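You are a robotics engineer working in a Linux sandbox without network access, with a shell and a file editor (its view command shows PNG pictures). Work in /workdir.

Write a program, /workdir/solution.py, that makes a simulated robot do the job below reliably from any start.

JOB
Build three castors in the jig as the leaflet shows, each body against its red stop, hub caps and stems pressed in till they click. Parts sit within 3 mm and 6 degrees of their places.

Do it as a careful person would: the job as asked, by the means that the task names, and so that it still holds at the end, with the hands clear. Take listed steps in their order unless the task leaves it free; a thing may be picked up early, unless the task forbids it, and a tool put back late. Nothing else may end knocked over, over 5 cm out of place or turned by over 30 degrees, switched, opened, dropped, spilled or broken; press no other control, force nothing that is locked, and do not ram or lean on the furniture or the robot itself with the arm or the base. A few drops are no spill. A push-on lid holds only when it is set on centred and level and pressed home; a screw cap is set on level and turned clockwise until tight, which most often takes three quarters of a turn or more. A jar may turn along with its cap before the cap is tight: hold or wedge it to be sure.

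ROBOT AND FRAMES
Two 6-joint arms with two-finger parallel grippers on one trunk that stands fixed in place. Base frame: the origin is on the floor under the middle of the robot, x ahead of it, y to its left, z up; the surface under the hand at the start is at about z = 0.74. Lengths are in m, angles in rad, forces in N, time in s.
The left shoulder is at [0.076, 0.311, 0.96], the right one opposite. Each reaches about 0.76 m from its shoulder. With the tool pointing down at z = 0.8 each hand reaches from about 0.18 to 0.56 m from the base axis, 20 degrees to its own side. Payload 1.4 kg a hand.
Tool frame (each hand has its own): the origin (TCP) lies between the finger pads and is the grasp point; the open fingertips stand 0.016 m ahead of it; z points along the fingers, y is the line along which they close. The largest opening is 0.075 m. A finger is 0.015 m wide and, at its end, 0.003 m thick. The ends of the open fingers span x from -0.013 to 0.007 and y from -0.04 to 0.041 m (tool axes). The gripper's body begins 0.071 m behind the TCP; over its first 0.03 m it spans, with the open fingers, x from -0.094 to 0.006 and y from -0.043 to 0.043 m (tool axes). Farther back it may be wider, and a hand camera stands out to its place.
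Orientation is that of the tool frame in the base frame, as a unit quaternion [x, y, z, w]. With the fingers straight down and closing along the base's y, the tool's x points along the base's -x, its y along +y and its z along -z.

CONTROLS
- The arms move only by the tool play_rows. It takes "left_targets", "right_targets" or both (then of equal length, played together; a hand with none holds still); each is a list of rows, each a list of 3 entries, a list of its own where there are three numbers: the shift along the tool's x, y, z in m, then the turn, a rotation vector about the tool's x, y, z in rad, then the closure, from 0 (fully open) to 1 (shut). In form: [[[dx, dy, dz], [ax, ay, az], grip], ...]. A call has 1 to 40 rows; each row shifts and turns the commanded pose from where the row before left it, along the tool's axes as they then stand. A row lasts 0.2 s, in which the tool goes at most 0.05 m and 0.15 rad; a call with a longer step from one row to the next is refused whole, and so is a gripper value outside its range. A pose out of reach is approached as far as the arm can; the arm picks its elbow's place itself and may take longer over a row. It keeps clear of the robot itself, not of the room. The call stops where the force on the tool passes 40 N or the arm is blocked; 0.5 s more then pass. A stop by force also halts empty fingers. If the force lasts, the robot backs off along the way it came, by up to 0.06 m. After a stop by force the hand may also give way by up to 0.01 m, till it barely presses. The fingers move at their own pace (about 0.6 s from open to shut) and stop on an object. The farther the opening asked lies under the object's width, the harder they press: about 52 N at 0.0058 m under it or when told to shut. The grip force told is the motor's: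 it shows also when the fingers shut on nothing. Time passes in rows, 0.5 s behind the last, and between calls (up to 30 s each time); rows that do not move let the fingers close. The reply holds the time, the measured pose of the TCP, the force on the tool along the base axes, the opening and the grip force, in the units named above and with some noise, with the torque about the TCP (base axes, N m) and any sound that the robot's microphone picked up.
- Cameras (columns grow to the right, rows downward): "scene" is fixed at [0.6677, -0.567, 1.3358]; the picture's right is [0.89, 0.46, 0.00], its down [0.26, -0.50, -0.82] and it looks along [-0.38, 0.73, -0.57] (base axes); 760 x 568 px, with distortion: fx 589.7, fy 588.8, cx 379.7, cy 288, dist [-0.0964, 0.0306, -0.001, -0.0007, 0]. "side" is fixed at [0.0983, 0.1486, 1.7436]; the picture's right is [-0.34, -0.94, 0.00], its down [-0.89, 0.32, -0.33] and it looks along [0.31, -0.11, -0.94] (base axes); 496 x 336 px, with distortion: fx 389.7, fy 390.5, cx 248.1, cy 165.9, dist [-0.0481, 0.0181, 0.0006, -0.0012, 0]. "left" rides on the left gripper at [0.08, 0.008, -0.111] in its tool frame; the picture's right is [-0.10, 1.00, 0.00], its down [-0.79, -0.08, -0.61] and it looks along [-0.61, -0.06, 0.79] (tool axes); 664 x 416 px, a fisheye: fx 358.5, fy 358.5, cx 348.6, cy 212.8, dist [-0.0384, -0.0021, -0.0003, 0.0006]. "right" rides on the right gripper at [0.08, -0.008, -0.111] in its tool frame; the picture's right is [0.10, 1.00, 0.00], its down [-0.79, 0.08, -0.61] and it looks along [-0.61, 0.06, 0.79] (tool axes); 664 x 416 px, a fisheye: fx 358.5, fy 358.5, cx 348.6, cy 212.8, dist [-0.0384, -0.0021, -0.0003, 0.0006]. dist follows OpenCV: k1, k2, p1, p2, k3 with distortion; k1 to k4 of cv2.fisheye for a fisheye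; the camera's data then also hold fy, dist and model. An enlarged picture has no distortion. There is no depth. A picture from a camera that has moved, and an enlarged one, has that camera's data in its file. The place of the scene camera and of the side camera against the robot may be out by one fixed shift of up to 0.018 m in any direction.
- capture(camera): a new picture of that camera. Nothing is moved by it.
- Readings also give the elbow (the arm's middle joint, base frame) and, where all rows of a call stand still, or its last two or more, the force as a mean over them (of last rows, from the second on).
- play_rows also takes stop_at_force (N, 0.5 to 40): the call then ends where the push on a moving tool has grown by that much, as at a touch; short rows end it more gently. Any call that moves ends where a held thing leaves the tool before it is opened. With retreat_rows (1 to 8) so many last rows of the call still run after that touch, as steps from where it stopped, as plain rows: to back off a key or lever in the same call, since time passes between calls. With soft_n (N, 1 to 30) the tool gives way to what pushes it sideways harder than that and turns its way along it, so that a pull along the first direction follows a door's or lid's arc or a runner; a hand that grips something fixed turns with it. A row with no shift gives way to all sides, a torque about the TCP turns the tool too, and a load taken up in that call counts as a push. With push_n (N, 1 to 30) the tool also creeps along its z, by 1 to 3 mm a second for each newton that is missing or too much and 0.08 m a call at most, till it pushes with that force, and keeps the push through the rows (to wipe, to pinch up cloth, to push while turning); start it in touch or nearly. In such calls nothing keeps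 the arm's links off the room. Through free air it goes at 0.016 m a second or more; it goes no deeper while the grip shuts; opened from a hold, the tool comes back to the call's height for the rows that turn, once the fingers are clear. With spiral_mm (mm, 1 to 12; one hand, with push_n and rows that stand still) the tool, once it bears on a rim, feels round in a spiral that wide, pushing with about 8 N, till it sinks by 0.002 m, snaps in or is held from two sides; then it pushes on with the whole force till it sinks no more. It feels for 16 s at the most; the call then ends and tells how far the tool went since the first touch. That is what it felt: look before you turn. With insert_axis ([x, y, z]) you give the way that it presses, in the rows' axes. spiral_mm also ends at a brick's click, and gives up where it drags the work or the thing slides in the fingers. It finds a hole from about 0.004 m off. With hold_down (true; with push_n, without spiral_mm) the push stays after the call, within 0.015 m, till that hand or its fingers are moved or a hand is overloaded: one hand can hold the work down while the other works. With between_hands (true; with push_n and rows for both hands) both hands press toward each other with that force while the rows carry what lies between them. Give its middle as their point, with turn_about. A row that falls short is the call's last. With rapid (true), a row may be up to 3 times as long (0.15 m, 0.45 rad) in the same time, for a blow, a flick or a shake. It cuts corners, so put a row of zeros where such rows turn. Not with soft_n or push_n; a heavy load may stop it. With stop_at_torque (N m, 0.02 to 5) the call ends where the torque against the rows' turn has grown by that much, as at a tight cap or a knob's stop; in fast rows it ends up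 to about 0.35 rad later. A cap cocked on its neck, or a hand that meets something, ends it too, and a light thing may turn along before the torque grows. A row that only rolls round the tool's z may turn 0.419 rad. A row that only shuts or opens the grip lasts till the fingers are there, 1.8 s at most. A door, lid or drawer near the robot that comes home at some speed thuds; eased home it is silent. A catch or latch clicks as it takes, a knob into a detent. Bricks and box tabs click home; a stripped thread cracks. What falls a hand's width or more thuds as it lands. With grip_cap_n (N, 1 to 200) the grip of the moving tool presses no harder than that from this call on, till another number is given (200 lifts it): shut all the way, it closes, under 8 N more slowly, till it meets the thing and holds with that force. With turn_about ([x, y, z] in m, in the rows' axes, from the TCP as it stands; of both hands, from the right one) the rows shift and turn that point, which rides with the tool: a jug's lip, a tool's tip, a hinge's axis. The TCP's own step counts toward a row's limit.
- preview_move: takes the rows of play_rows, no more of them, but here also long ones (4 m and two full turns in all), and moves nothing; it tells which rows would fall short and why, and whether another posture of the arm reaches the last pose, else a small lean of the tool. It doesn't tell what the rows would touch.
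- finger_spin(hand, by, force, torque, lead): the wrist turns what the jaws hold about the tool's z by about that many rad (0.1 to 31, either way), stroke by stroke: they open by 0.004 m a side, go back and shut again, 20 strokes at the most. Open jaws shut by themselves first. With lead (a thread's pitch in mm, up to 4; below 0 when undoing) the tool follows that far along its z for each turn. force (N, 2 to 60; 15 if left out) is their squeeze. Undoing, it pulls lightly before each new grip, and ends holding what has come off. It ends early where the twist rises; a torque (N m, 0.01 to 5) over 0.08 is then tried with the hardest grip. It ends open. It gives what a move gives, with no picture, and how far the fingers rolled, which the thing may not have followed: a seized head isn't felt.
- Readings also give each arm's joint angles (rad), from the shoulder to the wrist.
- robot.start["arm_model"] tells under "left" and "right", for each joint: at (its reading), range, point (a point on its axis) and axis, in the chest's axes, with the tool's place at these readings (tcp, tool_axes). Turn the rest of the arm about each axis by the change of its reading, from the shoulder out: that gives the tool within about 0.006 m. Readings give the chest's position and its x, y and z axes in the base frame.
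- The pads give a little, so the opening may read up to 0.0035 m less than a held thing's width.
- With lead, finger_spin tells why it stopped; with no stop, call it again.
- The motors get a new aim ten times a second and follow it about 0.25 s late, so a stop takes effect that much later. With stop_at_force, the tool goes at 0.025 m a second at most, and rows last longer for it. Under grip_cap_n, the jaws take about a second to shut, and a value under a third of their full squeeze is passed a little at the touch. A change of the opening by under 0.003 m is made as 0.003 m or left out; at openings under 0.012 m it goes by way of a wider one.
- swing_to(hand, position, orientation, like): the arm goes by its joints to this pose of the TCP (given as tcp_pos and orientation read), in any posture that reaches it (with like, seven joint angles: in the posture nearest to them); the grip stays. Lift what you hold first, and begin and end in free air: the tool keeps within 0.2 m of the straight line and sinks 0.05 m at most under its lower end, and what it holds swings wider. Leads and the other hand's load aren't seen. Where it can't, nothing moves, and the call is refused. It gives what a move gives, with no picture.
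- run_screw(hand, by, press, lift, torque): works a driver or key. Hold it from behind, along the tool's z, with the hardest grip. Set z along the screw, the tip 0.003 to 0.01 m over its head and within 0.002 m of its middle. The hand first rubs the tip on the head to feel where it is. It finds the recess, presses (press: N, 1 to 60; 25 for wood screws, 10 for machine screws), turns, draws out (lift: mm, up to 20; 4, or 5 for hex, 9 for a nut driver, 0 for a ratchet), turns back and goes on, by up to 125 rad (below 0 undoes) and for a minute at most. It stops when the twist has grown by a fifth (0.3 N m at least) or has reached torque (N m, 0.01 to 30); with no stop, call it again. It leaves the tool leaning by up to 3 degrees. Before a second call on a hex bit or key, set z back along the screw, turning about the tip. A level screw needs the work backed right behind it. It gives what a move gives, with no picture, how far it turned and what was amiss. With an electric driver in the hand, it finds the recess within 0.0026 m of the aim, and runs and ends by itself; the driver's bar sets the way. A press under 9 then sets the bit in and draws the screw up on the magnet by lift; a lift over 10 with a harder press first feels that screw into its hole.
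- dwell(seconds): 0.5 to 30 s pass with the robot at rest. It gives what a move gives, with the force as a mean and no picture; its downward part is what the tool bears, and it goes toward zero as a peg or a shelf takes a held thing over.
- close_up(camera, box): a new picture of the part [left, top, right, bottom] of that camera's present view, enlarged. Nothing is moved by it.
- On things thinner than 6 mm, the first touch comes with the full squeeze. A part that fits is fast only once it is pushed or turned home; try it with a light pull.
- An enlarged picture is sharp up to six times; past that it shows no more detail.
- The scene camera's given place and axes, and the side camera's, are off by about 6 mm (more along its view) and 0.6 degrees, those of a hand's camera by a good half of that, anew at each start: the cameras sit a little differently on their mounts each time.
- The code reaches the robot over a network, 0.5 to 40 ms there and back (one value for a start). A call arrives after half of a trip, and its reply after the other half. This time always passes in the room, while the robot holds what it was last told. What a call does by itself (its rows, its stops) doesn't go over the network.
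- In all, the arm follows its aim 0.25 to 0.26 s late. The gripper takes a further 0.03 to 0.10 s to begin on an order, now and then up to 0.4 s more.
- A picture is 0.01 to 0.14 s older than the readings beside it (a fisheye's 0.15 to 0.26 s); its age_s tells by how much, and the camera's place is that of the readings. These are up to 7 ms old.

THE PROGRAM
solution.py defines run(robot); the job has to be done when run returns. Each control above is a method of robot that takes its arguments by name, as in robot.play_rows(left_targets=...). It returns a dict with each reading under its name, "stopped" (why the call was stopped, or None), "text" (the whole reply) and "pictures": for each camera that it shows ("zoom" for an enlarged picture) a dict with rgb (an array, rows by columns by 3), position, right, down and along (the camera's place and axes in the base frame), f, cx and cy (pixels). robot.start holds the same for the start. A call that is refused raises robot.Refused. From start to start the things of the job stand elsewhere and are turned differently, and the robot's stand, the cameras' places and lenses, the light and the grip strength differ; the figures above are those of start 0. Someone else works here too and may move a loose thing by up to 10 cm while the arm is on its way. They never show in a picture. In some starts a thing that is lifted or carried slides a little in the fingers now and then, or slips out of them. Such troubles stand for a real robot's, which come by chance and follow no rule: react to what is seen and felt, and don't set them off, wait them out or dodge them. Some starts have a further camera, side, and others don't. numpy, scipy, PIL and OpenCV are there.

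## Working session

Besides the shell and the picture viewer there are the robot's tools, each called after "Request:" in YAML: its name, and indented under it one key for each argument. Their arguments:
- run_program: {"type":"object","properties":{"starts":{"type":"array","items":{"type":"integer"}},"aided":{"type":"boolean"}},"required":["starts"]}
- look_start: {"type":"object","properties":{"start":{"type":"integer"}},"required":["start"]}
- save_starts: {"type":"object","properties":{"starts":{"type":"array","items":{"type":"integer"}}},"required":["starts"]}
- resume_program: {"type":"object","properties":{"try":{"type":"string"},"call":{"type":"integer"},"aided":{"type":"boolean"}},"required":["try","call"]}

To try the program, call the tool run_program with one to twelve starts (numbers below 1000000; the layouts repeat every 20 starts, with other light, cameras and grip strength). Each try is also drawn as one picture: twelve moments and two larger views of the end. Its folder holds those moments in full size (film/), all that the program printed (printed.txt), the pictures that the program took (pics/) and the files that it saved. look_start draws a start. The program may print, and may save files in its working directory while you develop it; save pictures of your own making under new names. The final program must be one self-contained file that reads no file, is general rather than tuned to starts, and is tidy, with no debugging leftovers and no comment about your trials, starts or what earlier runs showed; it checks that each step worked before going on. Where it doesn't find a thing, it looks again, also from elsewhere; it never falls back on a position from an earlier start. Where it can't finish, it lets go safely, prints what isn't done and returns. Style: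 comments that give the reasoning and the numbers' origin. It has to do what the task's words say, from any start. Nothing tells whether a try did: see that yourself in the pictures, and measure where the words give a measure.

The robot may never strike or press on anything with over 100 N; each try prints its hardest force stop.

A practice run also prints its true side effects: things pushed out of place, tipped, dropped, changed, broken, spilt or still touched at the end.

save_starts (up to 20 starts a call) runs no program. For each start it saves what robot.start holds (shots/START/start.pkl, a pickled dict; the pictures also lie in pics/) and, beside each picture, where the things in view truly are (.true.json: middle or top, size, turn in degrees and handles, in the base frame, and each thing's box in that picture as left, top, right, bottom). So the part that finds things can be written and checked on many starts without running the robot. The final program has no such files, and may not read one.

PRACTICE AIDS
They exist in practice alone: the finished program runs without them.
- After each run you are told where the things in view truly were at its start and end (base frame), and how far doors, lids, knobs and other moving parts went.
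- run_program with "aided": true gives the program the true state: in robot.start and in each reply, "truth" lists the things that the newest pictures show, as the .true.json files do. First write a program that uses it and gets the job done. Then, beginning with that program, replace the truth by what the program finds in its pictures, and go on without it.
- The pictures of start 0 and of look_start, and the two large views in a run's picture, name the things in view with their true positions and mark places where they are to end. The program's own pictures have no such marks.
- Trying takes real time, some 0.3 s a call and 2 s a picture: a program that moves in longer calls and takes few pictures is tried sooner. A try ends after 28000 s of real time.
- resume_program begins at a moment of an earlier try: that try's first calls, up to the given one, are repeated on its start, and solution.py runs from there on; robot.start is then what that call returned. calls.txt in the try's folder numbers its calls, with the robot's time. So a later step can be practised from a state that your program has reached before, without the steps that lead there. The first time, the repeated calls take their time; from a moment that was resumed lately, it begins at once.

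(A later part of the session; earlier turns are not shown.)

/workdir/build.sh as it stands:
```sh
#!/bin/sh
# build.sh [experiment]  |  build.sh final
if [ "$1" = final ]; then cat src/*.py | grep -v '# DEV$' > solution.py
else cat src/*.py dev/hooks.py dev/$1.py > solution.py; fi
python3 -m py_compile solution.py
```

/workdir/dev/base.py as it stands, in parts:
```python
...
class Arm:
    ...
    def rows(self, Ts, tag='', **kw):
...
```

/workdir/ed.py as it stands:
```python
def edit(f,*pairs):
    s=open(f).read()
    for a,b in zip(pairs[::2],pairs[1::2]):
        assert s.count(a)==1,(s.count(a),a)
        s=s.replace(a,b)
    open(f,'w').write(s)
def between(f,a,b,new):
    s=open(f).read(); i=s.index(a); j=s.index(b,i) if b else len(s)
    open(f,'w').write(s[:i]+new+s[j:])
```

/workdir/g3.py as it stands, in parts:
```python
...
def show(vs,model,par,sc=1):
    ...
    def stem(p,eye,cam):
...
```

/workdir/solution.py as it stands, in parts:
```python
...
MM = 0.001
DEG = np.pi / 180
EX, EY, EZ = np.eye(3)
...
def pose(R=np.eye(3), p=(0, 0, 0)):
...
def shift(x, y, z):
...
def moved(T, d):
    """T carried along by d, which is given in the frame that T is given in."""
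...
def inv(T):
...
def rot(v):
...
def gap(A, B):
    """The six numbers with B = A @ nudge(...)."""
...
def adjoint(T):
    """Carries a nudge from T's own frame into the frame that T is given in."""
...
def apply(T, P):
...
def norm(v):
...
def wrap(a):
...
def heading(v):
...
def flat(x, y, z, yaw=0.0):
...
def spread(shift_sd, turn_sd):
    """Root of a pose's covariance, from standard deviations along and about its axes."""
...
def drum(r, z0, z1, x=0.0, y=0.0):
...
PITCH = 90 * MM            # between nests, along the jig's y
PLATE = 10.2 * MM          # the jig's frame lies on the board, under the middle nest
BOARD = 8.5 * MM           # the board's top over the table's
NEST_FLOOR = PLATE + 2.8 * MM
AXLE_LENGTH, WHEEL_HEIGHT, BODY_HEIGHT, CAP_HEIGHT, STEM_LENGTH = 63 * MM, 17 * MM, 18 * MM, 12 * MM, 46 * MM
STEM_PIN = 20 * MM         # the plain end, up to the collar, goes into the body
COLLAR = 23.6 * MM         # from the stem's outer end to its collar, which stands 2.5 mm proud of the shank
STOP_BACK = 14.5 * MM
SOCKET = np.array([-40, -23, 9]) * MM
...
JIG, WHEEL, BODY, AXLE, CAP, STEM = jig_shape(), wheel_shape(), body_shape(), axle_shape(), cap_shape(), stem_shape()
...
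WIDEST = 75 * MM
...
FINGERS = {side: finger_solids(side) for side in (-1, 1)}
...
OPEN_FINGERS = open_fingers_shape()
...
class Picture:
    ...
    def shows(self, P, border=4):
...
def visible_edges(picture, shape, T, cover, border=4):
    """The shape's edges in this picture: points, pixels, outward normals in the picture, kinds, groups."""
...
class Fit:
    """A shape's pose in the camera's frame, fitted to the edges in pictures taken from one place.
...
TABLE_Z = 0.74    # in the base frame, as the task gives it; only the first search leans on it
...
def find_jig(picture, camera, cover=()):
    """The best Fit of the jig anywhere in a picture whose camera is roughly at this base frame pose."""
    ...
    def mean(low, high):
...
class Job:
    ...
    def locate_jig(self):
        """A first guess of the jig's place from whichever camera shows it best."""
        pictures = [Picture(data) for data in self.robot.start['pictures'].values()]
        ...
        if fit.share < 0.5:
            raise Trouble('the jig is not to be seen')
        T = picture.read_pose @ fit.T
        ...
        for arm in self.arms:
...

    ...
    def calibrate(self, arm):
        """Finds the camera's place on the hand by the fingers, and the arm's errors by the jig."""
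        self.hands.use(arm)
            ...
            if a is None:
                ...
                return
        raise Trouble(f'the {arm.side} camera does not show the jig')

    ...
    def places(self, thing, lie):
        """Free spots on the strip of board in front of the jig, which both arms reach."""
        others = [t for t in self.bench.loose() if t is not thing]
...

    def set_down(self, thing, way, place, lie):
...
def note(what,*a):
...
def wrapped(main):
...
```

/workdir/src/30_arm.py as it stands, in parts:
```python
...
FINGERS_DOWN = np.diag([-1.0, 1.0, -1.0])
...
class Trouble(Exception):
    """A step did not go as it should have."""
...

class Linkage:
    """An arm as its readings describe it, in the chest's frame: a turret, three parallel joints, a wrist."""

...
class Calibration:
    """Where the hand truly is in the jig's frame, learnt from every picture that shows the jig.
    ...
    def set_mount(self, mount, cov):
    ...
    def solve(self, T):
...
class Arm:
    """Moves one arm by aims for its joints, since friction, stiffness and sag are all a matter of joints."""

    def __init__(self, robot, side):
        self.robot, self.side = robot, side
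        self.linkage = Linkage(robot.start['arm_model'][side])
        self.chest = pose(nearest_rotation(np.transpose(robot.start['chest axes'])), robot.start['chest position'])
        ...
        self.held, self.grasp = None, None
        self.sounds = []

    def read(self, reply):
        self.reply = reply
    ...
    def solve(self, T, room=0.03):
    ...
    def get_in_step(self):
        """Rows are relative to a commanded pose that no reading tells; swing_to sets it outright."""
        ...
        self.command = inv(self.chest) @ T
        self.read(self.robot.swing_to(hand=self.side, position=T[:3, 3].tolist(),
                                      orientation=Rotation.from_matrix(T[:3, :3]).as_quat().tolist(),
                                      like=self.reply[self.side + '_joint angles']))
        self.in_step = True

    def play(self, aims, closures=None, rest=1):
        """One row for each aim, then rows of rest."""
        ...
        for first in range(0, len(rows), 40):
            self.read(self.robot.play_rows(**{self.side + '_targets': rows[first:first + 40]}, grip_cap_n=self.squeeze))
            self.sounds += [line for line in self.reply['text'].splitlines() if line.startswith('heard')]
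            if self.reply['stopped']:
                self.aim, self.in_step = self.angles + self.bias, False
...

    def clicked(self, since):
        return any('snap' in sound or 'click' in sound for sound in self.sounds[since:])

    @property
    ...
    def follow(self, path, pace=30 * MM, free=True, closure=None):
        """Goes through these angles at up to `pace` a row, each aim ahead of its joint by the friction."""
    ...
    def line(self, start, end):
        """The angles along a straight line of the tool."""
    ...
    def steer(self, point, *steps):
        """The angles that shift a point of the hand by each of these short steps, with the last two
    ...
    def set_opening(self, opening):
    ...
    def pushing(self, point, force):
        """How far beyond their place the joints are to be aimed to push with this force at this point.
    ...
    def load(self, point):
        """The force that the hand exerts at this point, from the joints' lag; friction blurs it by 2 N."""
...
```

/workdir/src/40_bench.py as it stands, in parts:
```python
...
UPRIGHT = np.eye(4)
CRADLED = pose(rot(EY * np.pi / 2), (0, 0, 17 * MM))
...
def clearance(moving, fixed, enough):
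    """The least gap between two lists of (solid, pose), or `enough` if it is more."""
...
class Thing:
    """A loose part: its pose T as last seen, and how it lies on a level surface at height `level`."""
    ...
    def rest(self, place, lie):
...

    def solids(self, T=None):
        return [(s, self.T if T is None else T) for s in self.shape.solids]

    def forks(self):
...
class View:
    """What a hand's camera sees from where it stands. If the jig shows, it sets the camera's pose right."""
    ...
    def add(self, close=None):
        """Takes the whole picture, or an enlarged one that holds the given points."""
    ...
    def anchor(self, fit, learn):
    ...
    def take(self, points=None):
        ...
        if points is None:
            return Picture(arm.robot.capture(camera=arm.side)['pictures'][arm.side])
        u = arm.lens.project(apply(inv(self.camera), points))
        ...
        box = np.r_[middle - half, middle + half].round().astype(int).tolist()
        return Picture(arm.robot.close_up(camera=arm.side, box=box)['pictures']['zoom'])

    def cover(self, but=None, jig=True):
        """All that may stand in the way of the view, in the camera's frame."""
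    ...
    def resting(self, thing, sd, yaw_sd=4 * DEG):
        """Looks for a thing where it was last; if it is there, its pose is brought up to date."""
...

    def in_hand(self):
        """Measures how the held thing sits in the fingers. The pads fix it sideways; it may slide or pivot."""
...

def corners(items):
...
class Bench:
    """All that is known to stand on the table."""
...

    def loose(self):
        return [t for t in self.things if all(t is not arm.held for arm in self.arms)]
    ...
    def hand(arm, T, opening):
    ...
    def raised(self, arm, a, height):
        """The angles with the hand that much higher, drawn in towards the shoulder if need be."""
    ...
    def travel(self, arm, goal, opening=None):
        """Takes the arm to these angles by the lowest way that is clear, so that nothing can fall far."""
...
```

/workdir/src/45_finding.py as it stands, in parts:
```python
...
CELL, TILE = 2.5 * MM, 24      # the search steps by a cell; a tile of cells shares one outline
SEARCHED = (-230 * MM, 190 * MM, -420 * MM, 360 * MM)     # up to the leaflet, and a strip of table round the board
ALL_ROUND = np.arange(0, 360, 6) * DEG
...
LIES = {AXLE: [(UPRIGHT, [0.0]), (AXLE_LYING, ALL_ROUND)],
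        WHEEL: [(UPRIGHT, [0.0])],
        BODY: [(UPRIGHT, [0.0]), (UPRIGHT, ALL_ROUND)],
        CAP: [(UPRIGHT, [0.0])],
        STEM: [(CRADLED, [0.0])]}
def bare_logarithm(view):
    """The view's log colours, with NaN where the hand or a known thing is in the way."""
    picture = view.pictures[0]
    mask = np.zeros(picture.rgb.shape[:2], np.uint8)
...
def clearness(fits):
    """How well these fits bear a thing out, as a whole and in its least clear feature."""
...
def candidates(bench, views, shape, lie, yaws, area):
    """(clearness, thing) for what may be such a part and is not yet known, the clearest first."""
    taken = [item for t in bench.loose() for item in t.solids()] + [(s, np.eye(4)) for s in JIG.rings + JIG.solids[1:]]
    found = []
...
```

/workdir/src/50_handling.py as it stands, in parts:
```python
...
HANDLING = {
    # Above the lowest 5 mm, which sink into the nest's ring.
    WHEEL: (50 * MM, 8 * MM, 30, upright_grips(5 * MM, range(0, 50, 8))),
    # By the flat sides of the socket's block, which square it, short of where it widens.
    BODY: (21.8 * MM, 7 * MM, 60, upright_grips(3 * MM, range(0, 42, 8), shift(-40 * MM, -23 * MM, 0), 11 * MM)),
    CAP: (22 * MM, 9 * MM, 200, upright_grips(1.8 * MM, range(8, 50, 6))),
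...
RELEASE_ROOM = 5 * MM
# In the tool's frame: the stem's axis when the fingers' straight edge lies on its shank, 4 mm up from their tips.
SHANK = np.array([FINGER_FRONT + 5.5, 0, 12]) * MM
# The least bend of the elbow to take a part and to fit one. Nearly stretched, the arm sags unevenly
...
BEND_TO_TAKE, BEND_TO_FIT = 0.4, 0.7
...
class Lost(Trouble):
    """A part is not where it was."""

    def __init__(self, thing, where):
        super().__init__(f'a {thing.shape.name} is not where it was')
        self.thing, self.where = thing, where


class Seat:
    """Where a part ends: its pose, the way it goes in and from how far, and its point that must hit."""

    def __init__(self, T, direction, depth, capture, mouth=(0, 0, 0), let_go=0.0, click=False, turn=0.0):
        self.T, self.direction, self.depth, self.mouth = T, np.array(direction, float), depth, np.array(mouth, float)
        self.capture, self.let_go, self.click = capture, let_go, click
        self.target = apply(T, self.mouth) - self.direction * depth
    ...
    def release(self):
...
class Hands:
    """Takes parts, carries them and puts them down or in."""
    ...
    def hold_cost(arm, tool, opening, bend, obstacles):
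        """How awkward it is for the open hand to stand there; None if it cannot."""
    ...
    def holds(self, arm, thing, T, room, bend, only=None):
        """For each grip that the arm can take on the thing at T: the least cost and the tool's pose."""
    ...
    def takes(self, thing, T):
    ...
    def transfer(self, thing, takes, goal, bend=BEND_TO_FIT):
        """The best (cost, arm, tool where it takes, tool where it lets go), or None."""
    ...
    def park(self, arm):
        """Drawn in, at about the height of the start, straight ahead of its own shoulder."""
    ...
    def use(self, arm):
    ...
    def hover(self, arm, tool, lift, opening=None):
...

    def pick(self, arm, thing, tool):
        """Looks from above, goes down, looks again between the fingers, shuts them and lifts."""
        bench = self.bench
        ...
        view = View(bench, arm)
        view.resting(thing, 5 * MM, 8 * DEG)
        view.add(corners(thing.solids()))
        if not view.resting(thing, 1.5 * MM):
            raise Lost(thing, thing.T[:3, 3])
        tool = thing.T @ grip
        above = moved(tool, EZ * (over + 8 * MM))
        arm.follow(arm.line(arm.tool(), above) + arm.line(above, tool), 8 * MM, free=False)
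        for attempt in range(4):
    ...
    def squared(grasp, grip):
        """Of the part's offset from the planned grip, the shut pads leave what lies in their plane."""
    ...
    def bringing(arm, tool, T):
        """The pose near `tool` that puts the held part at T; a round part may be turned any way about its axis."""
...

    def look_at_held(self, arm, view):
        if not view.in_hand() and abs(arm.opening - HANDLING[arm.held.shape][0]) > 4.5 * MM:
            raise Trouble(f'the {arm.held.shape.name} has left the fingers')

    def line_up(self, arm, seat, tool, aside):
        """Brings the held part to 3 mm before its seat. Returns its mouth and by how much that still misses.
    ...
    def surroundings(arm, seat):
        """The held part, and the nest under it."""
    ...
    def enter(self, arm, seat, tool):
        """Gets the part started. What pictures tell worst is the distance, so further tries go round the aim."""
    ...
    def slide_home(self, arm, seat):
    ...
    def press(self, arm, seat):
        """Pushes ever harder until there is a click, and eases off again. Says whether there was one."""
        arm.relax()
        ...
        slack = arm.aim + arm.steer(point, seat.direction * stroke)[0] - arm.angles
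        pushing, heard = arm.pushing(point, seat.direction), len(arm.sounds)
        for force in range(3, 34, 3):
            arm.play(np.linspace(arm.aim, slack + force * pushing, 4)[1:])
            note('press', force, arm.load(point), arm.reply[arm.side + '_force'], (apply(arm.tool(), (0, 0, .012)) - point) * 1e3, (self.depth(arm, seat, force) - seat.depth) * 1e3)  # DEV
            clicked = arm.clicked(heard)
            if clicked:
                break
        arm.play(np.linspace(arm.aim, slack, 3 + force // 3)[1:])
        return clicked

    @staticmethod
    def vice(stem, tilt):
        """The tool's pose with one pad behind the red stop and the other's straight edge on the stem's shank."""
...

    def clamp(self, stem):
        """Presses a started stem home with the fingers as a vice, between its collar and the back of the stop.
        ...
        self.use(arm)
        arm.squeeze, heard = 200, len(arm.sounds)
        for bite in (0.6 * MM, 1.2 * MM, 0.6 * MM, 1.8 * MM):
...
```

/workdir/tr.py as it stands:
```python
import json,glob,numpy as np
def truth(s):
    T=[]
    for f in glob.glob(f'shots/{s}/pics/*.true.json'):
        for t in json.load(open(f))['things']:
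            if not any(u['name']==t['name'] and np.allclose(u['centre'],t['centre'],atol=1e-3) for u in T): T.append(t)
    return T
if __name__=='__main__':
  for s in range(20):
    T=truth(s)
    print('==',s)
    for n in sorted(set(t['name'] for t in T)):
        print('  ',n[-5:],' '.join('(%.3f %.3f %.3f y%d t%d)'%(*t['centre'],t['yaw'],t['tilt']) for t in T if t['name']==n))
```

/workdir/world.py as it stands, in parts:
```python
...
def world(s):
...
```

```bash
cd /workdir && cat > e.py <<'E'
exec(open('ed.py').read())
import re
for f in ('40_bench','45_finding','50_handling','60_job'):
    s=open(f'src/{f}.py').read().replace('.loose()','.standing()').replace('def loose(','def standing(')
    open(f'src/{f}.py','w').write(s)
edit('src/45_finding.py',"(-230 * MM, 190 * MM,","(-230 * MM, 240 * MM,")
# all calls go through one place, which also listens
edit('src/30_arm.py',
"""    def __init__(self, robot, side):
        self.robot, self.side = robot, side
""","""    def __init__(self, robot, side, sounds):
        self.robot, self.side, self.sounds = robot, side, sounds
""",
"""        self.sounds = []

""","""
    def call(self, control, **arguments):
        try:
            reply = getattr(self.robot, control)(**arguments)
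        except self.robot.Refused as refusal:
            self.in_step = False
            raise Trouble(f'{control} was refused: {refusal}') from None
        self.sounds += [line for line in reply['text'].splitlines() if line.startswith('heard')]
        return reply

""",
"""        self.read(self.robot.swing_to(hand=self.side, position=T[:3, 3].tolist(),
                                      orientation=Rotation.from_matrix(T[:3, :3]).as_quat().tolist(),
                                      like=self.reply[self.side + '_joint angles']))""",
"""        self.read(self.call('swing_to', hand=self.side, position=T[:3, 3].tolist(),
                            orientation=Rotation.from_matrix(T[:3, :3]).as_quat().tolist(),
                            like=self.reply[self.side + '_joint angles']))""",
"""            self.read(self.robot.play_rows(**{self.side + '_targets': rows[first:first + 40]}, grip_cap_n=self.squeeze))
            self.sounds += [line for line in self.reply['text'].splitlines() if line.startswith('heard')]
""","""            self.read(self.call('play_rows', **{self.side + '_targets': rows[first:first + 40]}, grip_cap_n=self.squeeze))
""",
"""    def clicked(self, since):
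        return any('snap' in sound or 'click' in sound for sound in self.sounds[since:])
""","""    def clicked(self):
        return any('snap' in sound or 'click' in sound for sound in self.sounds)
""")
edit('src/40_bench.py',"arm.robot.capture(camera=arm.side)","arm.call('capture', camera=arm.side)","arm.robot.close_up(camera=arm.side, box=box)","arm.call('close_up', camera=arm.side, box=box)",
"""    def solids(self, T=None):""","""    def middle(self):
        ends = corners(self.solids())
        return (ends.min(0) + ends.max(0)) / 2

    def solids(self, T=None):""",
"""    def in_hand(self):""","""    def shows(self, thing):
        \"\"\"Whether the thing's place is near and nearly all in sight.\"\"\"
        T = inv(self.camera) @ thing.T
        count = len(visible_edges(self.pictures[0], thing.shape, T, self.cover(thing), border=20)[0])
        return norm(T[:3, 3]) < 0.33 and count > 0.8 * len(visible_edges(self.pictures[0], thing.shape, T, [], -500)[0]) > 0

    def enlarged(self, thing):
        \"\"\"This view with a close-up of the thing in place of its earlier ones.\"\"\"
        del self.pictures[1:]
        self.add(corners(thing.solids()))
        return self

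    def in_hand(self):""")
edit('src/50_handling.py',
"""    def __init__(self, thing, where):
        super().__init__(f'a {thing.shape.name} is not where it was')
        self.thing, self.where = thing, where
""","""    def __init__(self, thing):
        super().__init__(f'a {thing.shape.name} is not where it was')
        self.thing = thing
""",
"""    def pick(self, arm, thing, tool):
        \"\"\"Looks from above, goes down, looks again between the fingers, shuts them and lifts.\"\"\"""",
"""    def grip(self, arm, thing, tool):
        \"\"\"Looks from above, goes down, looks again between the fingers and shuts them.\"\"\"""",
"""        view.resting(thing, 5 * MM, 8 * DEG)
        view.add(corners(thing.solids()))
        if not view.resting(thing, 1.5 * MM):
            raise Lost(thing, thing.T[:3, 3])
""","""        for other in bench.standing():
            # Someone may have moved a neighbour to where the fingers are going.
            if other is not thing and other.nest is None and norm(other.middle() - thing.middle()) < 0.15 and view.shows(other):
                if not view.resting(other, 3 * MM) and not view.enlarged(other).resting(other, 3 * MM):
                    raise Lost(other)
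        view.resting(thing, 5 * MM, 8 * DEG)
        if not view.enlarged(thing).resting(thing, 1.5 * MM):
            raise Lost(thing)
""",
"""                raise Lost(thing, thing.T[:3, 3])
            pads""","""                raise Lost(thing)
            pads""",
"""            raise Lost(thing, thing.T[:3, 3])
        bench.fixtures += thing.forks()
        arm.held, arm.grasp = thing, self.squared(grasp, grip)
""","""            raise Lost(thing)
        bench.fixtures += thing.forks()
        arm.held, arm.grasp = thing, self.squared(grasp, grip)

    def pick(self, arm, thing, tool):
        self.grip(arm, thing, tool)
""",
"""        pushing, heard = arm.pushing(point, seat.direction), len(arm.sounds)
""","""        pushing = arm.pushing(point, seat.direction)
""",
"""            clicked = arm.clicked(heard)
            if clicked:
                break
        arm.play(np.linspace(arm.aim, slack, 3 + force // 3)[1:])
        return clicked
""","""            if arm.clicked():
                break
        arm.play(np.linspace(arm.aim, slack, 3 + force // 3)[1:])
""", " and eases off again. Says whether there was one."," and eases off again.",
"5.5, 0, 12]) * MM","5.5, 0, 11]) * MM","4 mm up from their tips","5 mm up from their tips")
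between('src/50_handling.py',"        arm.squeeze, heard = 200",None,"""        arm.squeeze = 200
        self.hover(arm, moved(self.vice(stem, tilt), -EY * 2 * MM), EZ * 55 * MM, WIDEST)
        if not View(bench, arm).enlarged(stem).resting(stem, 1.5 * MM, 2 * DEG):
            raise Trouble('the stem is not to be seen')
        beside = moved(self.vice(stem, tilt), -EY * 2 * MM)
        above = moved(beside, EZ * 45 * MM)
        arm.follow(arm.line(arm.tool(), above) + arm.line(above, beside), 6 * MM, free=False)
        for attempt in range(6):
            View(bench, arm, corners(stem.solids() + [(FINGERS[1][0], arm.tool())])).resting(stem, 1.2 * MM, 1.5 * DEG)
            edge = apply(arm.tool(), SHANK)
            miss = apply(self.vice(stem, tilt), SHANK) - edge
            note('vice miss', miss * 1e3, gap(arm.tool(), self.vice(stem, tilt))[3:] / DEG)  # DEV
            if miss[1] < 0.4 * MM and abs(miss[0]) < 4 * MM and abs(miss[2]) < 3 * MM:
                break
            arm.follow(arm.steer(edge, miss + np.array([0, -2.5, 6]) * MM, miss + EY * bite), 2 * MM, free=False)
        arm.set_opening(STOP_BACK - apply(stem.T, EZ * COLLAR)[0] + 4 * MM)
        arm.set_opening(0)
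        arm.play([], rest=2)
        note('clamped', arm.opening * 1e3, arm.reply[arm.side + '_finger_force'], arm.load(edge), arm.sounds)  # DEV
        # Drawn away from the shank before it opens, the finger cannot swing the body off its stop again.
        arm.follow(arm.steer(edge, -EY * 2.5 * MM), 2 * MM, free=False)
        arm.set_opening(WIDEST)
        up = self.bench.raised(arm, arm.angles, 55 * MM)
        arm.follow(arm.line(arm.tool(), arm.tool(up)), 6 * MM)
""")
edit('src/50_handling.py',"def clamp(self, stem):","def clamp(self, stem, bite):")
E
python3 e.py; cat > src/55_lookout.py <<'E'

# ---------------------------------------------------------------- looking round

COUNTS = {WHEEL: 6, BODY: 3, CAP: 3, STEM: 3, AXLE: 3}
# Where each hand looks to see its half of the bench: x and y in mm, azimuth and slant in degrees.
ROUND = {'right': ((-110, -300, 30, 15), (60, -300, -20, 25), (-40, -170, 0, 10)),
         'left': ((-110, -60, -30, 10), (90, -40, 20, 30), (90, 210, -20, 20), (-100, 210, 20, 5))}


class Lookout:
    """Finds the jig and the parts with the hands' cameras."""

    def __init__(self, robot, bench, hands):
        self.robot, self.bench, self.hands = robot, bench, hands
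        self.view = None

    def locate_jig(self):
        """A first guess of the jig's place from whichever camera shows it best."""
        pictures = [Picture(data) for data in self.robot.start['pictures'].values()]
        fits = [(find_jig(p, p.read_pose), p) for p in pictures]
        fit, picture = max(fits, key=lambda f: f[0].share**2 * f[0].count)
        if fit.share < 0.5:
            raise Trouble('the jig is not to be seen')
        T = picture.read_pose @ fit.T
        jig = flat(*T[:2, 3], TABLE_Z + BOARD, heading(T[:3, 0]))
        for arm in self.bench.arms:
            arm.calibration = Calibration(arm.linkage, inv(jig) @ arm.chest, arm.calibration.mount)

    def viewpoint(self, arm, target, distance, azimuth=0.0, slant=15 * DEG):
        """Cost and angles of a pose that shows the target in the clear band over the fingertips, about as wished."""
        sight = np.array([-np.sin(20 * DEG), 0, np.cos(20 * DEG)])
        obstacles = self.bench.obstacles(arm, others=False)
        options = []
        for turn, tilt in itertools.product(np.arange(-120, 121, 15) * DEG, np.arange(-30, 51, 8) * DEG):
            R = rot(EZ * turn) @ rot(-EY * tilt) @ FINGERS_DOWN
            tool = pose(R, target - R @ (sight * distance + arm.calibration.mount[:3, 3]))
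            a = arm.solve(tool, 0.15)
            if a is not None:
                options.append((wrap(turn - azimuth)**2 + 6 * (tilt + 20 * DEG - slant)**2, a, tool))
        for cost, a, tool in sorted(options, key=lambda o: o[0]):
            if tool[2, 3] > 0.11 and clearance(self.bench.hand(arm, tool, WIDEST), obstacles, 0.025) >= 0.025:
                return cost, a
        return np.inf, None

    def look(self, target, azimuth=0.0, slant=25 * DEG, distance=0.27, arms=None):
        """A view of the target from the hand that suits best, or None. Shut, the fingers hide least."""
        options = [(*self.viewpoint(arm, target, distance, azimuth, slant), arm) for arm in arms or self.bench.arms]
        _, a, arm = min(options, key=lambda o: o[0] + 0.6 * (o[2] is not self.hands.working))
        if a is None:
            return None
        self.hands.use(arm)
        self.bench.travel(arm, a, 0.0)
        self.view = View(self.bench, arm)
        return self.view

    def calibrate(self, arm):
        """Finds the camera's place on the hand by the fingers, and the arm's errors by the jig."""
        self.hands.use(arm)
        calibration, own = arm.calibration, np.sign(arm.linkage.foot[1])
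        for target in ((-0.03, 0, 0), (-0.06, own * 0.08, 0), (-0.1, own * 0.15, 0)):
            a = self.viewpoint(arm, np.array(target), 0.30, slant=25 * DEG)[1]
            if a is None:
                continue
            self.bench.travel(arm, a, WIDEST)
            view = View(self.bench, arm)
            view.pictures.append(view.take(apply(view.camera @ inv(calibration.mount), OPEN_FINGERS.samples[:, :3])))
            mount = calibration.mount
            fingers = Fit(view.pictures, OPEN_FINGERS, inv(mount), adjoint(mount) @ spread(3.5 * MM, 0.3 * DEG))
            jig = find_jig(view.pictures[0], view.pictures[0].read_pose, view.hand)
            note('fingers', view, fingers, gap(mount, inv(fingers.T)) * 1e3)  # DEV
            note('jig', view, jig)  # DEV
            if fingers.share > 0.5 and jig.share > 0.55:
                back = adjoint(fingers.T)
                calibration.sightings.clear()
                calibration.set_mount(inv(fingers.T), back @ (fingers.cov + spread(0.2 * MM, 0.1 * DEG)**2) @ back.T)
                view.anchor(jig, learn=True)
                return
        raise Trouble(f'the {arm.side} camera does not show the jig')

    def confirm(self, thing):
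        """Whether a doubtful find is borne out by a close-up, for which the hand goes nearer if need be."""
        if self.view is None or not self.view.shows(thing):
            self.look(thing.middle(), slant=30 * DEG)
        if self.view is None:
            return False
        clear = clearness([self.view.enlarged(thing).resting(thing, 2.5 * MM)])
        note('confirm', thing.shape.name, clear, thing.T[:3, 3].round(3) * 1e3)  # DEV
        return clear > 0.52

    def missing(self, shape):
        return COUNTS[shape] - sum(thing.shape is shape for thing in self.bench.things)

    def find(self, views, shapes, area=SEARCHED):
        """Adds to the bench what is missing of these shapes and shows in the views."""
        views, bench = [view for view in views if view is not None], self.bench
        for shape in shapes:
            for lie, yaws in LIES[shape]:
                doubts = 0
                for clear, thing in candidates(bench, views, shape, lie, yaws, area) if self.missing(shape) else []:
                    others = [item for other in bench.standing() for item in other.solids()]
                    if self.missing(shape) and doubts < 3 and clearance(thing.solids(), others, 0.0) > -2 * MM:
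                        if clear > 0.72 or self.confirm(thing):
                            bench.things.append(thing)
                        else:
                            doubts += 1

    def search(self, shapes, rounds=3):
        """Looks over the whole bench; while something is missing, again from other sides."""
        for turn, more in ((0, 0), (-45, 15), (45, 15))[:rounds]:
            if not any(self.missing(shape) for shape in shapes):
                break
            views = []
            for arm in self.bench.arms[::-1]:
                if not arm.calibration.sightings:
                    self.calibrate(arm)
                for x, y, azimuth, slant in ROUND[arm.side]:
                    views.append(self.look(np.array([x, y, 0]) * MM, (azimuth + turn) * DEG, (slant + more) * DEG, 0.28, [arm]))
            self.find(views, shapes)

    def search_near(self, shape, where):
        """A part that was moved or dropped is within some 12 cm of where it was."""
        x, y = np.clip(where[:2], (-0.17, -0.36), (0.15, 0.3))
        views = [self.look(np.array([x + dx, y, 0]), azimuth * DEG, slant * DEG, 0.29)
                 for dx, azimuth, slant in ((0.04, -25, 25), (-0.03, 25, 10))]
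        self.find(views, [shape], np.r_[where[0] + np.array([-0.13, 0.13]), where[1] + np.array([-0.13, 0.13])])
E
cat > src/60_job.py <<'E'

# ---------------------------------------------------------------- the job

# The leaflet's order, and the height at which each part ends over the board.
LEVELS = np.cumsum([NEST_FLOOR, WHEEL_HEIGHT, BODY_HEIGHT, WHEEL_HEIGHT])
AXLE_TIP = PLATE + AXLE_LENGTH
STEPS = [(AXLE, PLATE), (WHEEL, LEVELS[0]), (BODY, LEVELS[1]), (WHEEL, LEVELS[2]), (CAP, LEVELS[3] + 1.2 * MM), (STEM, None)]
IN_SOCKET = CRADLED.copy()      # lies as in its cradle, but has no forks under it


class Job:
    def __init__(self, robot):
        self.sounds = []
        self.arms = [Arm(robot, side, self.sounds) for side in ('left', 'right')]
        self.bench = Bench(self.arms)
        self.hands = Hands(self.bench)
        self.lookout = Lookout(robot, self.bench, self.hands)
        self.castors, self.faults = [[], [], []], []

    def seat(self, nest, step=None):
        """The seat for a part of this castor, the next one if no step is named."""
        castor = self.castors[nest]
        step = len(castor) if step is None else step
        shape, level = STEPS[step]
        y = (nest - 1) * PITCH
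        if shape is STEM:
            T = castor[2].place() @ pose(rot(EY * np.pi / 2), SOCKET + EX * (STEM_PIN - STEM_LENGTH))
            return Seat(T, T[:3, 2], STEM_PIN, 1.5 * MM, EZ * STEM_LENGTH)
        if shape is AXLE:
            return Seat(flat(0, y, level), -EZ, NEST_FLOOR - PLATE, 1.5 * MM)
        # The first wheel is let go with the fingertips just over the ring, and sinks the last 2.5 mm.
        # The body goes down turned 4 degrees away from its stop, lest it land on it.
        seat = Seat(flat(0, y, level), -EZ, AXLE_TIP - level, (2 if shape is WHEEL else 1.4) * MM,
                    let_go=2.5 * MM * (step == 1), turn=-4 * DEG * (shape is BODY))
        seat.target[:2] = apply(castor[0].T, EZ * AXLE_LENGTH)[:2]
        return seat

    # -- getting a part within reach

    def places(self, thing, lie):
        """Free spots on the strip of board in front of the jig, which both arms reach."""
        others = [item for t in self.bench.standing() if t is not thing for item in t.solids()]
        spots = [np.array([x, y, 0]) * MM for y in (-40, -90, 10, 60, -130, 110) for x in (-115, -145)]
        yaws = np.arange(0, 360, 30) if lie is not UPRIGHT else (0, -30, 30, -60, 60) if thing.shape is BODY else (0,)
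        free = [spot for spot in spots if clearance([(drum(40, 0, 20), shift(*spot))], others, 0.02) >= 0.02]
        middle = corners(thing.solids(lie)).mean(0) * [1, 1, 0]
        return [flat(*spot, yaw * DEG) @ shift(*-middle) for spot in free[:5] for yaw in yaws]

    def detour(self, thing, takes, goal):
        """The first leg (way, place, lie) of the best route by one stop on the board, or else by two."""
        hands, routes = self.hands, []
        ready = LIES[thing.shape][thing.shape is STEM][0]
        stops = [(hands.transfer(thing, hands.takes(thing, place @ ready), goal), place) for place in self.places(thing, ready)]
        stops = [(way[0], place) for way, place in stops if way is not None]
        for cost, place in stops:
            first = hands.transfer(thing, takes, place @ ready, BEND_TO_TAKE)
            if first is not None:
                routes.append((first[0] + cost, first, place, ready))
        for place in [] if routes or thing.lie is CRADLED else self.places(thing, thing.lie):
            first = hands.transfer(thing, takes, place @ thing.lie, BEND_TO_TAKE)
            onward = hands.takes(thing, place @ thing.lie) if first is not None else {}
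            for cost, stop in stops:
                second = hands.transfer(thing, onward, stop @ ready, BEND_TO_TAKE)
                if second is not None:
                    routes.append((first[0] + second[0] + cost, first, place, thing.lie))
        return min(routes, key=lambda r: r[0], default=None)

    def fetch(self, shape, nest):
        """The part that is easiest to bring to the nest, and the way. If none has one, one is moved first."""
        hands, goal = self.hands, self.seat(nest).release()
        for _ in range(4):
            free = [(t, hands.takes(t, t.T)) for t in self.bench.things if t.shape is shape and t.nest is None]
            ways = [(hands.transfer(thing, takes, goal), thing) for thing, takes in free]
            note('ways', shape.name, nest, [way and (round(way[0], 1), way[1].side) for way, _ in ways])  # DEV
            way, thing = min(ways, key=lambda w: w[0][0] if w[0] else np.inf)
            if way is not None and way[0] < 7:
                return thing, way
            routes = [(route, t) for t, takes in free for route in [self.detour(t, takes, goal)] if route is not None]
            route, relayed = min(routes, key=lambda r: r[0][0], default=((np.inf,), None))
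            if way is not None and way[0] < route[0] + 2:
                return thing, way
            if relayed is None:
                break
            _, (_, arm, take, tool), place, lie = route
            note('detour', route[0], arm.side, relayed.T[:3, 3] * 1e3, place[:3, 3] * 1e3, heading(place[:3, 0]) / DEG, lie is UPRIGHT)  # DEV
            hands.pick(arm, relayed, take)
            hands.set_down(arm, tool, place, lie)
        raise Trouble(f'no {shape.name} can be brought to the nest')

    # -- building

    def insert(self, thing, nest, way):
        bench, hands, castor = self.bench, self.hands, self.castors[nest]
        _, arm, take, tool = way
        hands.pick(arm, thing, take)
        seat = self.seat(nest)
        hands.hover(arm, tool, -seat.direction * (seat.depth - seat.let_go + 25 * MM) + EZ * 12 * MM * (thing.shape is STEM))
        view = View(bench, arm)
        view.add(hands.surroundings(arm, seat))
        hands.look_at_held(arm, view)
        if castor:
            bearer = castor[2 if thing.shape is STEM else 0]
            view.resting(bearer, 0.6 * MM, 2 * DEG)
            note('bearer', bearer.T[:3, 3] * 1e3, heading(bearer.T[:3, 0]) / DEG)  # DEV
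            seat = self.seat(nest)
        hands.enter(arm, seat, tool)
        self.drive(arm, seat)

    def drive(self, arm, seat):
        """Takes a started part the rest of the way and lets go. Whether it sits is for the next look to tell."""
        thing = arm.held
        if seat.depth > 10 * MM:
            self.hands.slide_home(arm, seat)
        if thing.shape is CAP:
            self.hands.press(arm, seat)
        self.hands.let_go(arm, -seat.direction * 12 * MM * (thing.shape is STEM))
        self.bench.things.remove(thing)

    def sitting(self, nest, view):
        """The next part of this castor and how far it is short of home, if the view shows it on its way in."""
        castor, seat = self.castors[nest], self.seat(nest)
        shape = STEPS[len(castor)][0]
        lie = IN_SOCKET if shape is STEM else UPRIGHT
        thing = Thing(shape, seat.T @ inv(lie), lie)
        view.add(corners(thing.solids() + [item for part in castor for item in part.solids()]))
        root = spread((0.8 + 1.2 * np.abs(seat.direction)) * MM, np.array([1.5, 1.5, 4]) * DEG)
        for short in np.arange(0, max(seat.depth - 3 * MM, MM), 6 * MM):
            fit = view.fit(thing, moved(seat.T, -seat.direction * short), root)
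            off = apply(fit.seen, seat.mouth) - apply(seat.T, seat.mouth)
            short = -off @ seat.direction
            askew = norm(fit.seen[:3, 2] - seat.T[:3, 2])
            note('sitting', shape.name, clearness([fit]), off * 1e3, askew / DEG, gap(seat.T, fit.seen)[5] / DEG)  # DEV
            if clearness([fit]) > 0.45 and norm(off + short * seat.direction) < 3.5 * MM and askew < 5 * DEG:
                short = short if short > 2.5 * MM else 0.0
                thing.rest(moved(seat.T, -seat.direction * short) @ inv(lie), lie)
                view.resting(thing, 0.8 * MM)
                self.bench.things.append(thing)
                for part in castor[:3:2]:
                    view.resting(part, 0.6 * MM, 2 * DEG)
                return thing, short
        return None, None

    def look_at(self, nest, azimuth):
        return self.lookout.look(np.array([-0.015, (nest - 1) * PITCH, 0.04]), azimuth * DEG, 40 * DEG)

    def drive_again(self, thing, nest, step):
        """Takes hold of a part that is stuck on its way in, where it is."""
        ways = [(cost, arm, tool) for arm, holds in self.hands.takes(thing, thing.T).items() for cost, tool in holds.values()]
        if not ways:
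            raise Trouble(f'the {thing.shape.name} cannot be taken hold of again')
        _, arm, tool = min(ways, key=lambda w: w[0])
        self.hands.grip(arm, thing, tool)
        self.drive(arm, self.seat(nest, step))

    def off_stop(self, nest, view):
        """The gap between the body and its red stop, 30 mm from the axle; None if the body does not show."""
        body = self.castors[nest][2]
        if view is not None and view.enlarged(body).resting(body, 0.6 * MM, 3 * DEG):
            return 2.5 * MM - apply(body.T, (2 * MM, -30 * MM, 0))[0]
        return None

    def put_in(self, nest):
        """One try at the next part of this castor. Says whether it is home."""
        castor, lookout = self.castors[nest], self.lookout
        shape = STEPS[len(castor)][0]
        thing, short = None, None
        if self.unseen:
            # A part that went out of sight at the nest may have dropped into its place by itself.
            for azimuth in (0, -35):
                view = None if thing is not None else self.look_at(nest, azimuth)
                if view is not None:
                    thing, short = self.sitting(nest, view)
            if thing is None:
                lookout.search_near(shape, self.seat(nest).target)
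            self.unseen = False
        if thing is None:
            if all(t.nest is not None for t in self.bench.things if t.shape is shape):
                lookout.search([shape])
            if all(t.nest is not None for t in self.bench.things if t.shape is shape):
                raise Hopeless(f'no {shape.name} is to be found')
            thing, way = self.fetch(shape, nest)
            self.sounds.clear()
            self.insert(thing, nest, way)
            self.unseen = True
            thing, short = self.sitting(nest, View(self.bench, self.hands.working))
            self.unseen = thing is None
        if thing is None:
            return False
        if shape is STEM:
            for bite in (0.6 * MM, 1.3 * MM, 0.6 * MM, 2 * MM):
                self.hands.clamp(thing, bite)
                loose = self.off_stop(nest, View(self.bench, self.hands.working))
                note('off stop', loose and loose * 1e3, heading(castor[2].T[:3, 0]) / DEG)  # DEV
                if self.hands.working.clicked() and (loose is None or loose < 0.9 * MM):
                    break
        elif short > 0 and shape is not CAP or shape is CAP and not self.arms[0].clicked():
            self.unseen = True
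            self.drive_again(thing, nest, len(castor))
            return False
        if shape is STEM and not self.arms[0].clicked():
            self.faults.append(f'the stem of castor {nest + 1} was not heard to click')
        thing.nest = nest
        castor.append(thing)
        return True

    def recover(self, trouble, nest):
        """Empties the hand safely, and finds again what has been lost."""
        bench, hands, arm = self.bench, self.hands, self.hands.working
        lost = trouble.thing if isinstance(trouble, Lost) else None
        if not arm.in_step:
            arm.get_in_step()
        if arm.held is not None:
            thing, seat = arm.held, self.seat(nest)
            thing.T = arm.tool() @ arm.grasp
            off = apply(thing.T, seat.mouth) - seat.target
            if not hands.holding(arm):
                arm.held, lost = None, thing
                self.unseen = norm(off) < 0.06
            elif off @ seat.direction > 2 * MM and norm(np.cross(off, seat.direction)) < 4 * MM:
                hands.let_go(arm)
                bench.things.remove(thing)
                self.unseen = True
            else:
                self.put_aside(arm)
        if lost is not None:
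            bench.things.remove(lost)
            if not self.unseen:
                self.lookout.search_near(lost.shape, lost.T[:3, 3])

    def put_aside(self, arm):
        """Sets the held part down on the nearest free spot, lying as nearly as may be as it is held."""
        thing, options = arm.held, []
        obstacles = self.bench.obstacles(arm, others=False)
        for lie in {id(lie): lie for lie, _ in LIES[thing.shape] if lie is not CRADLED}.values():
            for place in self.places(thing, lie):
                for turn in np.arange(-60, 61, 30) * DEG:
                    tool = self.hands.bringing(arm, flat(0, 0, 0, turn) @ arm.tool(), place @ lie)
                    cost = self.hands.hold_cost(arm, tool, arm.opening + 2 * RELEASE_ROOM, BEND_TO_TAKE, obstacles)
                    if cost is not None:
                        options.append((cost + 3 * norm(gap(arm.tool(), tool)[3:]), tool, place, lie))
        if not options:
            raise Hopeless(f'there is no place to put the {thing.shape.name} down')
        self.hands.set_down(arm, *min(options, key=lambda o: o[0])[1:])

    def add_part(self, nest):
        trouble, self.unseen = None, False
        for _ in range(10):
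            try:
                if trouble is not None:
                    self.recover(trouble, nest)
                trouble = None
                if self.put_in(nest):
                    return
            except Hopeless:
                raise
            except Trouble as new:
                note('TROUBLE', repr(new))  # DEV
                trouble = new
        raise Hopeless(str(trouble or 'it does not stay in its place'))

    def build(self):
        self.lookout.locate_jig()
        for arm in self.arms:
            arm.get_in_step()
        self.hands.park(self.arms[0])
        self.lookout.search(list(COUNTS))
        for step, (shape, _) in enumerate(STEPS):
            for nest, castor in enumerate(self.castors):
                if len(castor) == step:
                    try:
                        self.add_part(nest)
                        note('DONE', shape.name, nest, self.hands.working.reply['time_s'])  # DEV
                    except Hopeless as trouble:
                        self.faults.append(f'castor {nest + 1} lacks its {shape.name} and all after it: {trouble}')
                        self.empty_hands()

    def empty_hands(self):
        for arm in self.arms:
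            if arm.held is not None:
                self.put_aside(arm)


def run(robot):
    job = Job(robot)
    try:
        job.build()
        job.hands.park(job.hands.working)
    except Trouble as trouble:
        job.faults.append(str(trouble))
    for fault in job.faults:
        print('Not done:', fault)
E
cat > e.py <<'E'
exec(open('ed.py').read())
edit('src/30_arm.py','''class Linkage:''','''class Hopeless(Trouble):
    """Another try would not help."""


class Linkage:''')
edit('src/50_handling.py',"""    def look_at_held(self, arm, view):
        if not view.in_hand() and abs(arm.opening - HANDLING[arm.held.shape][0]) > 4.5 * MM:
""","""    def set_down(self, arm, tool, place, lie):
        thing = arm.held
        self.hover(arm, tool, EZ * 25 * MM)
        view = View(self.bench, arm)
        view.add(corners(thing.solids(arm.tool() @ arm.grasp)))
        self.look_at_held(arm, view)
        tool = self.bringing(arm, tool, place @ lie)
        above = moved(tool, EZ * 10 * MM)
        arm.follow(arm.line(arm.tool(), above) + arm.line(above, moved(tool, -EZ * 2.5 * MM)), 4 * MM, free=False)
        note('set down', (arm.tool()[2, 3] - tool[2, 3]) * 1e3, arm.load(tool[:3, 3]))  # DEV
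        self.let_go(arm)
        thing.rest(place, lie)

    @staticmethod
    def holding(arm):
        return abs(arm.opening - HANDLING[arm.held.shape][0]) < 4.5 * MM

    def look_at_held(self, arm, view):
        if not self.holding(arm):
""","""has left the fingers')
""","""has left the fingers')
        view.in_hand()
""", "let_go=0.0, click=False, turn=0.0","let_go=0.0, turn=0.0","self.capture, self.let_go, self.click = capture, let_go, click","self.capture, self.let_go = capture, let_go")
E
python3 e.py; cat > dev/x0.py <<'E'
main=run
run=wrapped(main)
E
./build.sh x0; python3 -m pyflakes solution.py 2>&1 | head
```

```text
python3.13: No module named pyflakes
```

```bash
cd /workdir && cat > plan2.py <<'E'
exec(open('/workdir/world.py').read())
def note(*a): pass
for s in map(int,sys.argv[1:]):
    job=world(s); H=job.hands; out=[]
    def pick(arm,thing,take): H.working=arm; H.cur=thing; H.take=take
    def set_down(arm,tool,place,lie):
        t=H.cur; out.append('[%s %s->%s yaw%.0f tilt %.0f/%.0f]'%(arm.side[0],(t.T[:2,3]*1e3).round().astype(int),'up' if lie is UPRIGHT else 'lie',heading(place[:3,0])/DEG,np.arccos(-H.take[2,2])/DEG,np.arccos(-tool[2,2])/DEG)); t.rest(place,lie)
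    H.pick,H.set_down=pick,set_down; H.working=job.arms[0]; t0=time.time()
    for shape,_ in STEPS:
        out.append('|'+shape.name[0].upper())
        for nest in (0,1,2):
            try: t,w=job.fetch(shape,nest)
            except Trouble as e: out.append('FAIL'); t=[t for t in job.bench.things if t.shape is shape and t.nest is None][0]
            else: out.append('%s%.1f'%(w[1].side[0],w[0])+('*' if shape is AXLE and t.lie is not UPRIGHT else '')); H.working=w[1]
            seat=job.seat(nest)
            t.rest(seat.T@inv(IN_SOCKET),IN_SOCKET) if shape is STEM else t.rest(seat.T,UPRIGHT); t.nest=nest; job.castors[nest].append(t)
    print(s,' '.join(out),' %.0fs'%(time.time()-t0),flush=True)
E
python3 plan2.py 0 1 2 3 4 5 6 7 8 9 > tmp/pa.txt & python3 plan2.py 10 11 12 13 14 15 16 17 18 19 > tmp/pb.txt; wait; cat tmp/pa.txt tmp/pb.txt
```

```text
0 |A l0.4 l0.4 l1.8 |W l0.6 l0.4 l0.4 |B l0.7 l0.8 l1.5 |W l0.4 l0.3 l0.3 |C l0.9 l1.1 l1.5 |S l1.0 l0.9 l0.9  16s
1 |A l0.4 l0.6 [r [  76 -328]->lie yaw-150 tilt 0/0] l4.1* |W l0.6 l0.4 l0.4 |B l0.7 l0.8 l1.5 |W l0.4 l0.3 l0.4 |C l0.9 l1.1 l1.5 |S l1.0 l0.9 l0.9  36s
2 |A l0.3 l1.1 [r [  73 -334]->lie yaw180 tilt 0/0] l4.9* |W l0.3 l0.3 l0.4 |B l0.5 l0.5 l0.5 |W l0.2 l0.3 l0.7 |C l0.3 l0.3 l0.3 |S l1.0 l1.0 l1.0  33s
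3 |A l0.3 l0.9 [r [  98 -333]->lie yaw180 tilt 0/0] r4.9* |W l0.6 l0.3 l0.4 |B l0.5 l0.5 l0.5 |W l0.2 l0.4 l0.7 |C l0.3 l0.3 l0.3 |S l1.0 l1.0 l1.0  29s
4 |A l0.3 l0.3 l1.1 |W l0.3 l0.3 l0.4 |B l0.5 l0.5 l0.5 |W l0.2 l0.2 l0.3 |C l0.3 l0.3 l0.3 |S l1.0 l1.0 l1.0  18s
5 |A l0.2 l0.2 [l [ -90 -325]->lie yaw-60 tilt 14/14] l3.8* |W l0.3 l0.4 l0.4 |B l0.5 l0.5 l0.5 |W l0.2 l0.3 l1.2 |C l0.4 l0.4 l0.4 |S l0.9 l0.9 l1.0  27s
6 |A l0.2 l0.3 [l [ -71 -325]->lie yaw-60 tilt 14/14] l3.8* |W l0.3 l0.4 l0.4 |B l0.5 l0.5 l0.5 |W l0.2 l0.3 l0.4 |C l0.4 l0.4 l0.4 |S l0.9 l0.9 l1.0  30s
7 |A l0.4 l1.3 [r [-140 -326]->lie yaw-120 tilt 0/0] l4.1* |W l0.4 l0.4 l0.4 |B l0.6 l0.6 l0.8 |W l0.3 l0.3 l0.3 |C l0.4 l0.5 l0.7 |S l1.0 l0.9 l0.9  36s
8 |A l0.4 l0.5 l0.8 |W l0.5 l0.3 l0.4 |B l0.8 l0.9 l1.6 |W l0.4 l0.3 l0.3 |C l0.6 l0.8 l0.9 |S l1.0 l0.9 l0.9  18s
9 |A l0.4 l1.7 l1.7 |W l0.4 l0.4 l0.4 |B l0.6 l0.6 l0.8 |W l0.3 l0.3 l0.3 |C l0.4 l0.5 l0.7 |S l1.0 l0.9 l0.9  16s
10 |A l0.4 l0.5 l0.6 |W l0.6 l0.4 l0.4 |B l0.7 l0.8 l1.5 |W l0.4 l0.3 l0.3 |C l0.9 l1.1 l1.5 |S l1.0 l0.9 l0.9  16s
11 |A l0.3 l0.2 l1.3 |W l0.4 l0.4 l0.4 |B l0.6 l0.5 l0.8 |W l0.3 l0.3 l0.8 |C l0.4 l0.5 l0.7 |S l1.0 l0.9 l0.9  16s
12 |A l0.4 l0.4 l2.9 |W l0.6 l0.4 l0.4 |B l0.7 l0.8 l1.5 |W l0.4 l0.3 l0.3 |C l0.9 l1.1 l1.5 |S l1.0 l0.9 l0.9  16s
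13 |A l0.6 r1.2 r2.0 |W l0.6 l0.3 l0.3 |B l0.7 l0.6 l0.8 |W l0.3 l0.4 l0.7 |C l0.3 l0.3 l0.5 |S l1.0 l1.0 l1.0  16s
14 |A l0.5 r1.4 l5.1 |W l0.6 l0.3 l0.3 |B r1.1 r0.9 r2.1 |W r1.1 l0.7 l0.6 |C l0.5 l0.3 l0.5 |S l2.8 l1.6 l1.5  15s
15 |A l0.3 l0.4 l1.3 |W l0.3 l0.3 l0.3 |B l0.7 l0.6 l0.8 |W l0.3 l0.3 l0.3 |C l0.3 l0.3 l0.5 |S l1.0 l1.0 l1.0  19s
16 |A l0.7 l1.2 [r [-103 -324]->lie yaw180 tilt 0/0] r4.9* |W l0.6 l0.3 l0.4 |B l0.5 l0.5 l0.5 |W l0.2 l0.2 l0.3 |C l0.3 l0.3 l0.3 |S l1.0 l1.0 l1.0  33s
17 |A l0.2 l0.2 [r [ 108 -324]->lie yaw180 tilt 0/0] r4.9* |W l0.6 l0.3 l0.4 |B l0.5 l0.5 l0.5 |W l0.2 l0.2 l0.3 |C l0.3 l0.3 l0.3 |S l1.0 l1.0 l1.0  31s
18 |A l0.3 l0.3 l1.8 |W l0.4 l0.4 l0.4 |B l0.6 l0.6 l0.8 |W l0.3 l0.3 l0.3 |C l0.4 l0.5 l0.7 |S l1.0 l0.9 l0.9  17s
19 |A l0.2 l0.3 [l [-111 -335]->lie yaw-60 tilt 14/14] l3.9* |W l0.3 l0.4 l0.5 |B l0.4 l0.4 l0.5 |W l0.2 l0.3 l0.9 |C l0.3 l0.3 l0.3 |S l1.0 l1.0 l1.1  24s
```

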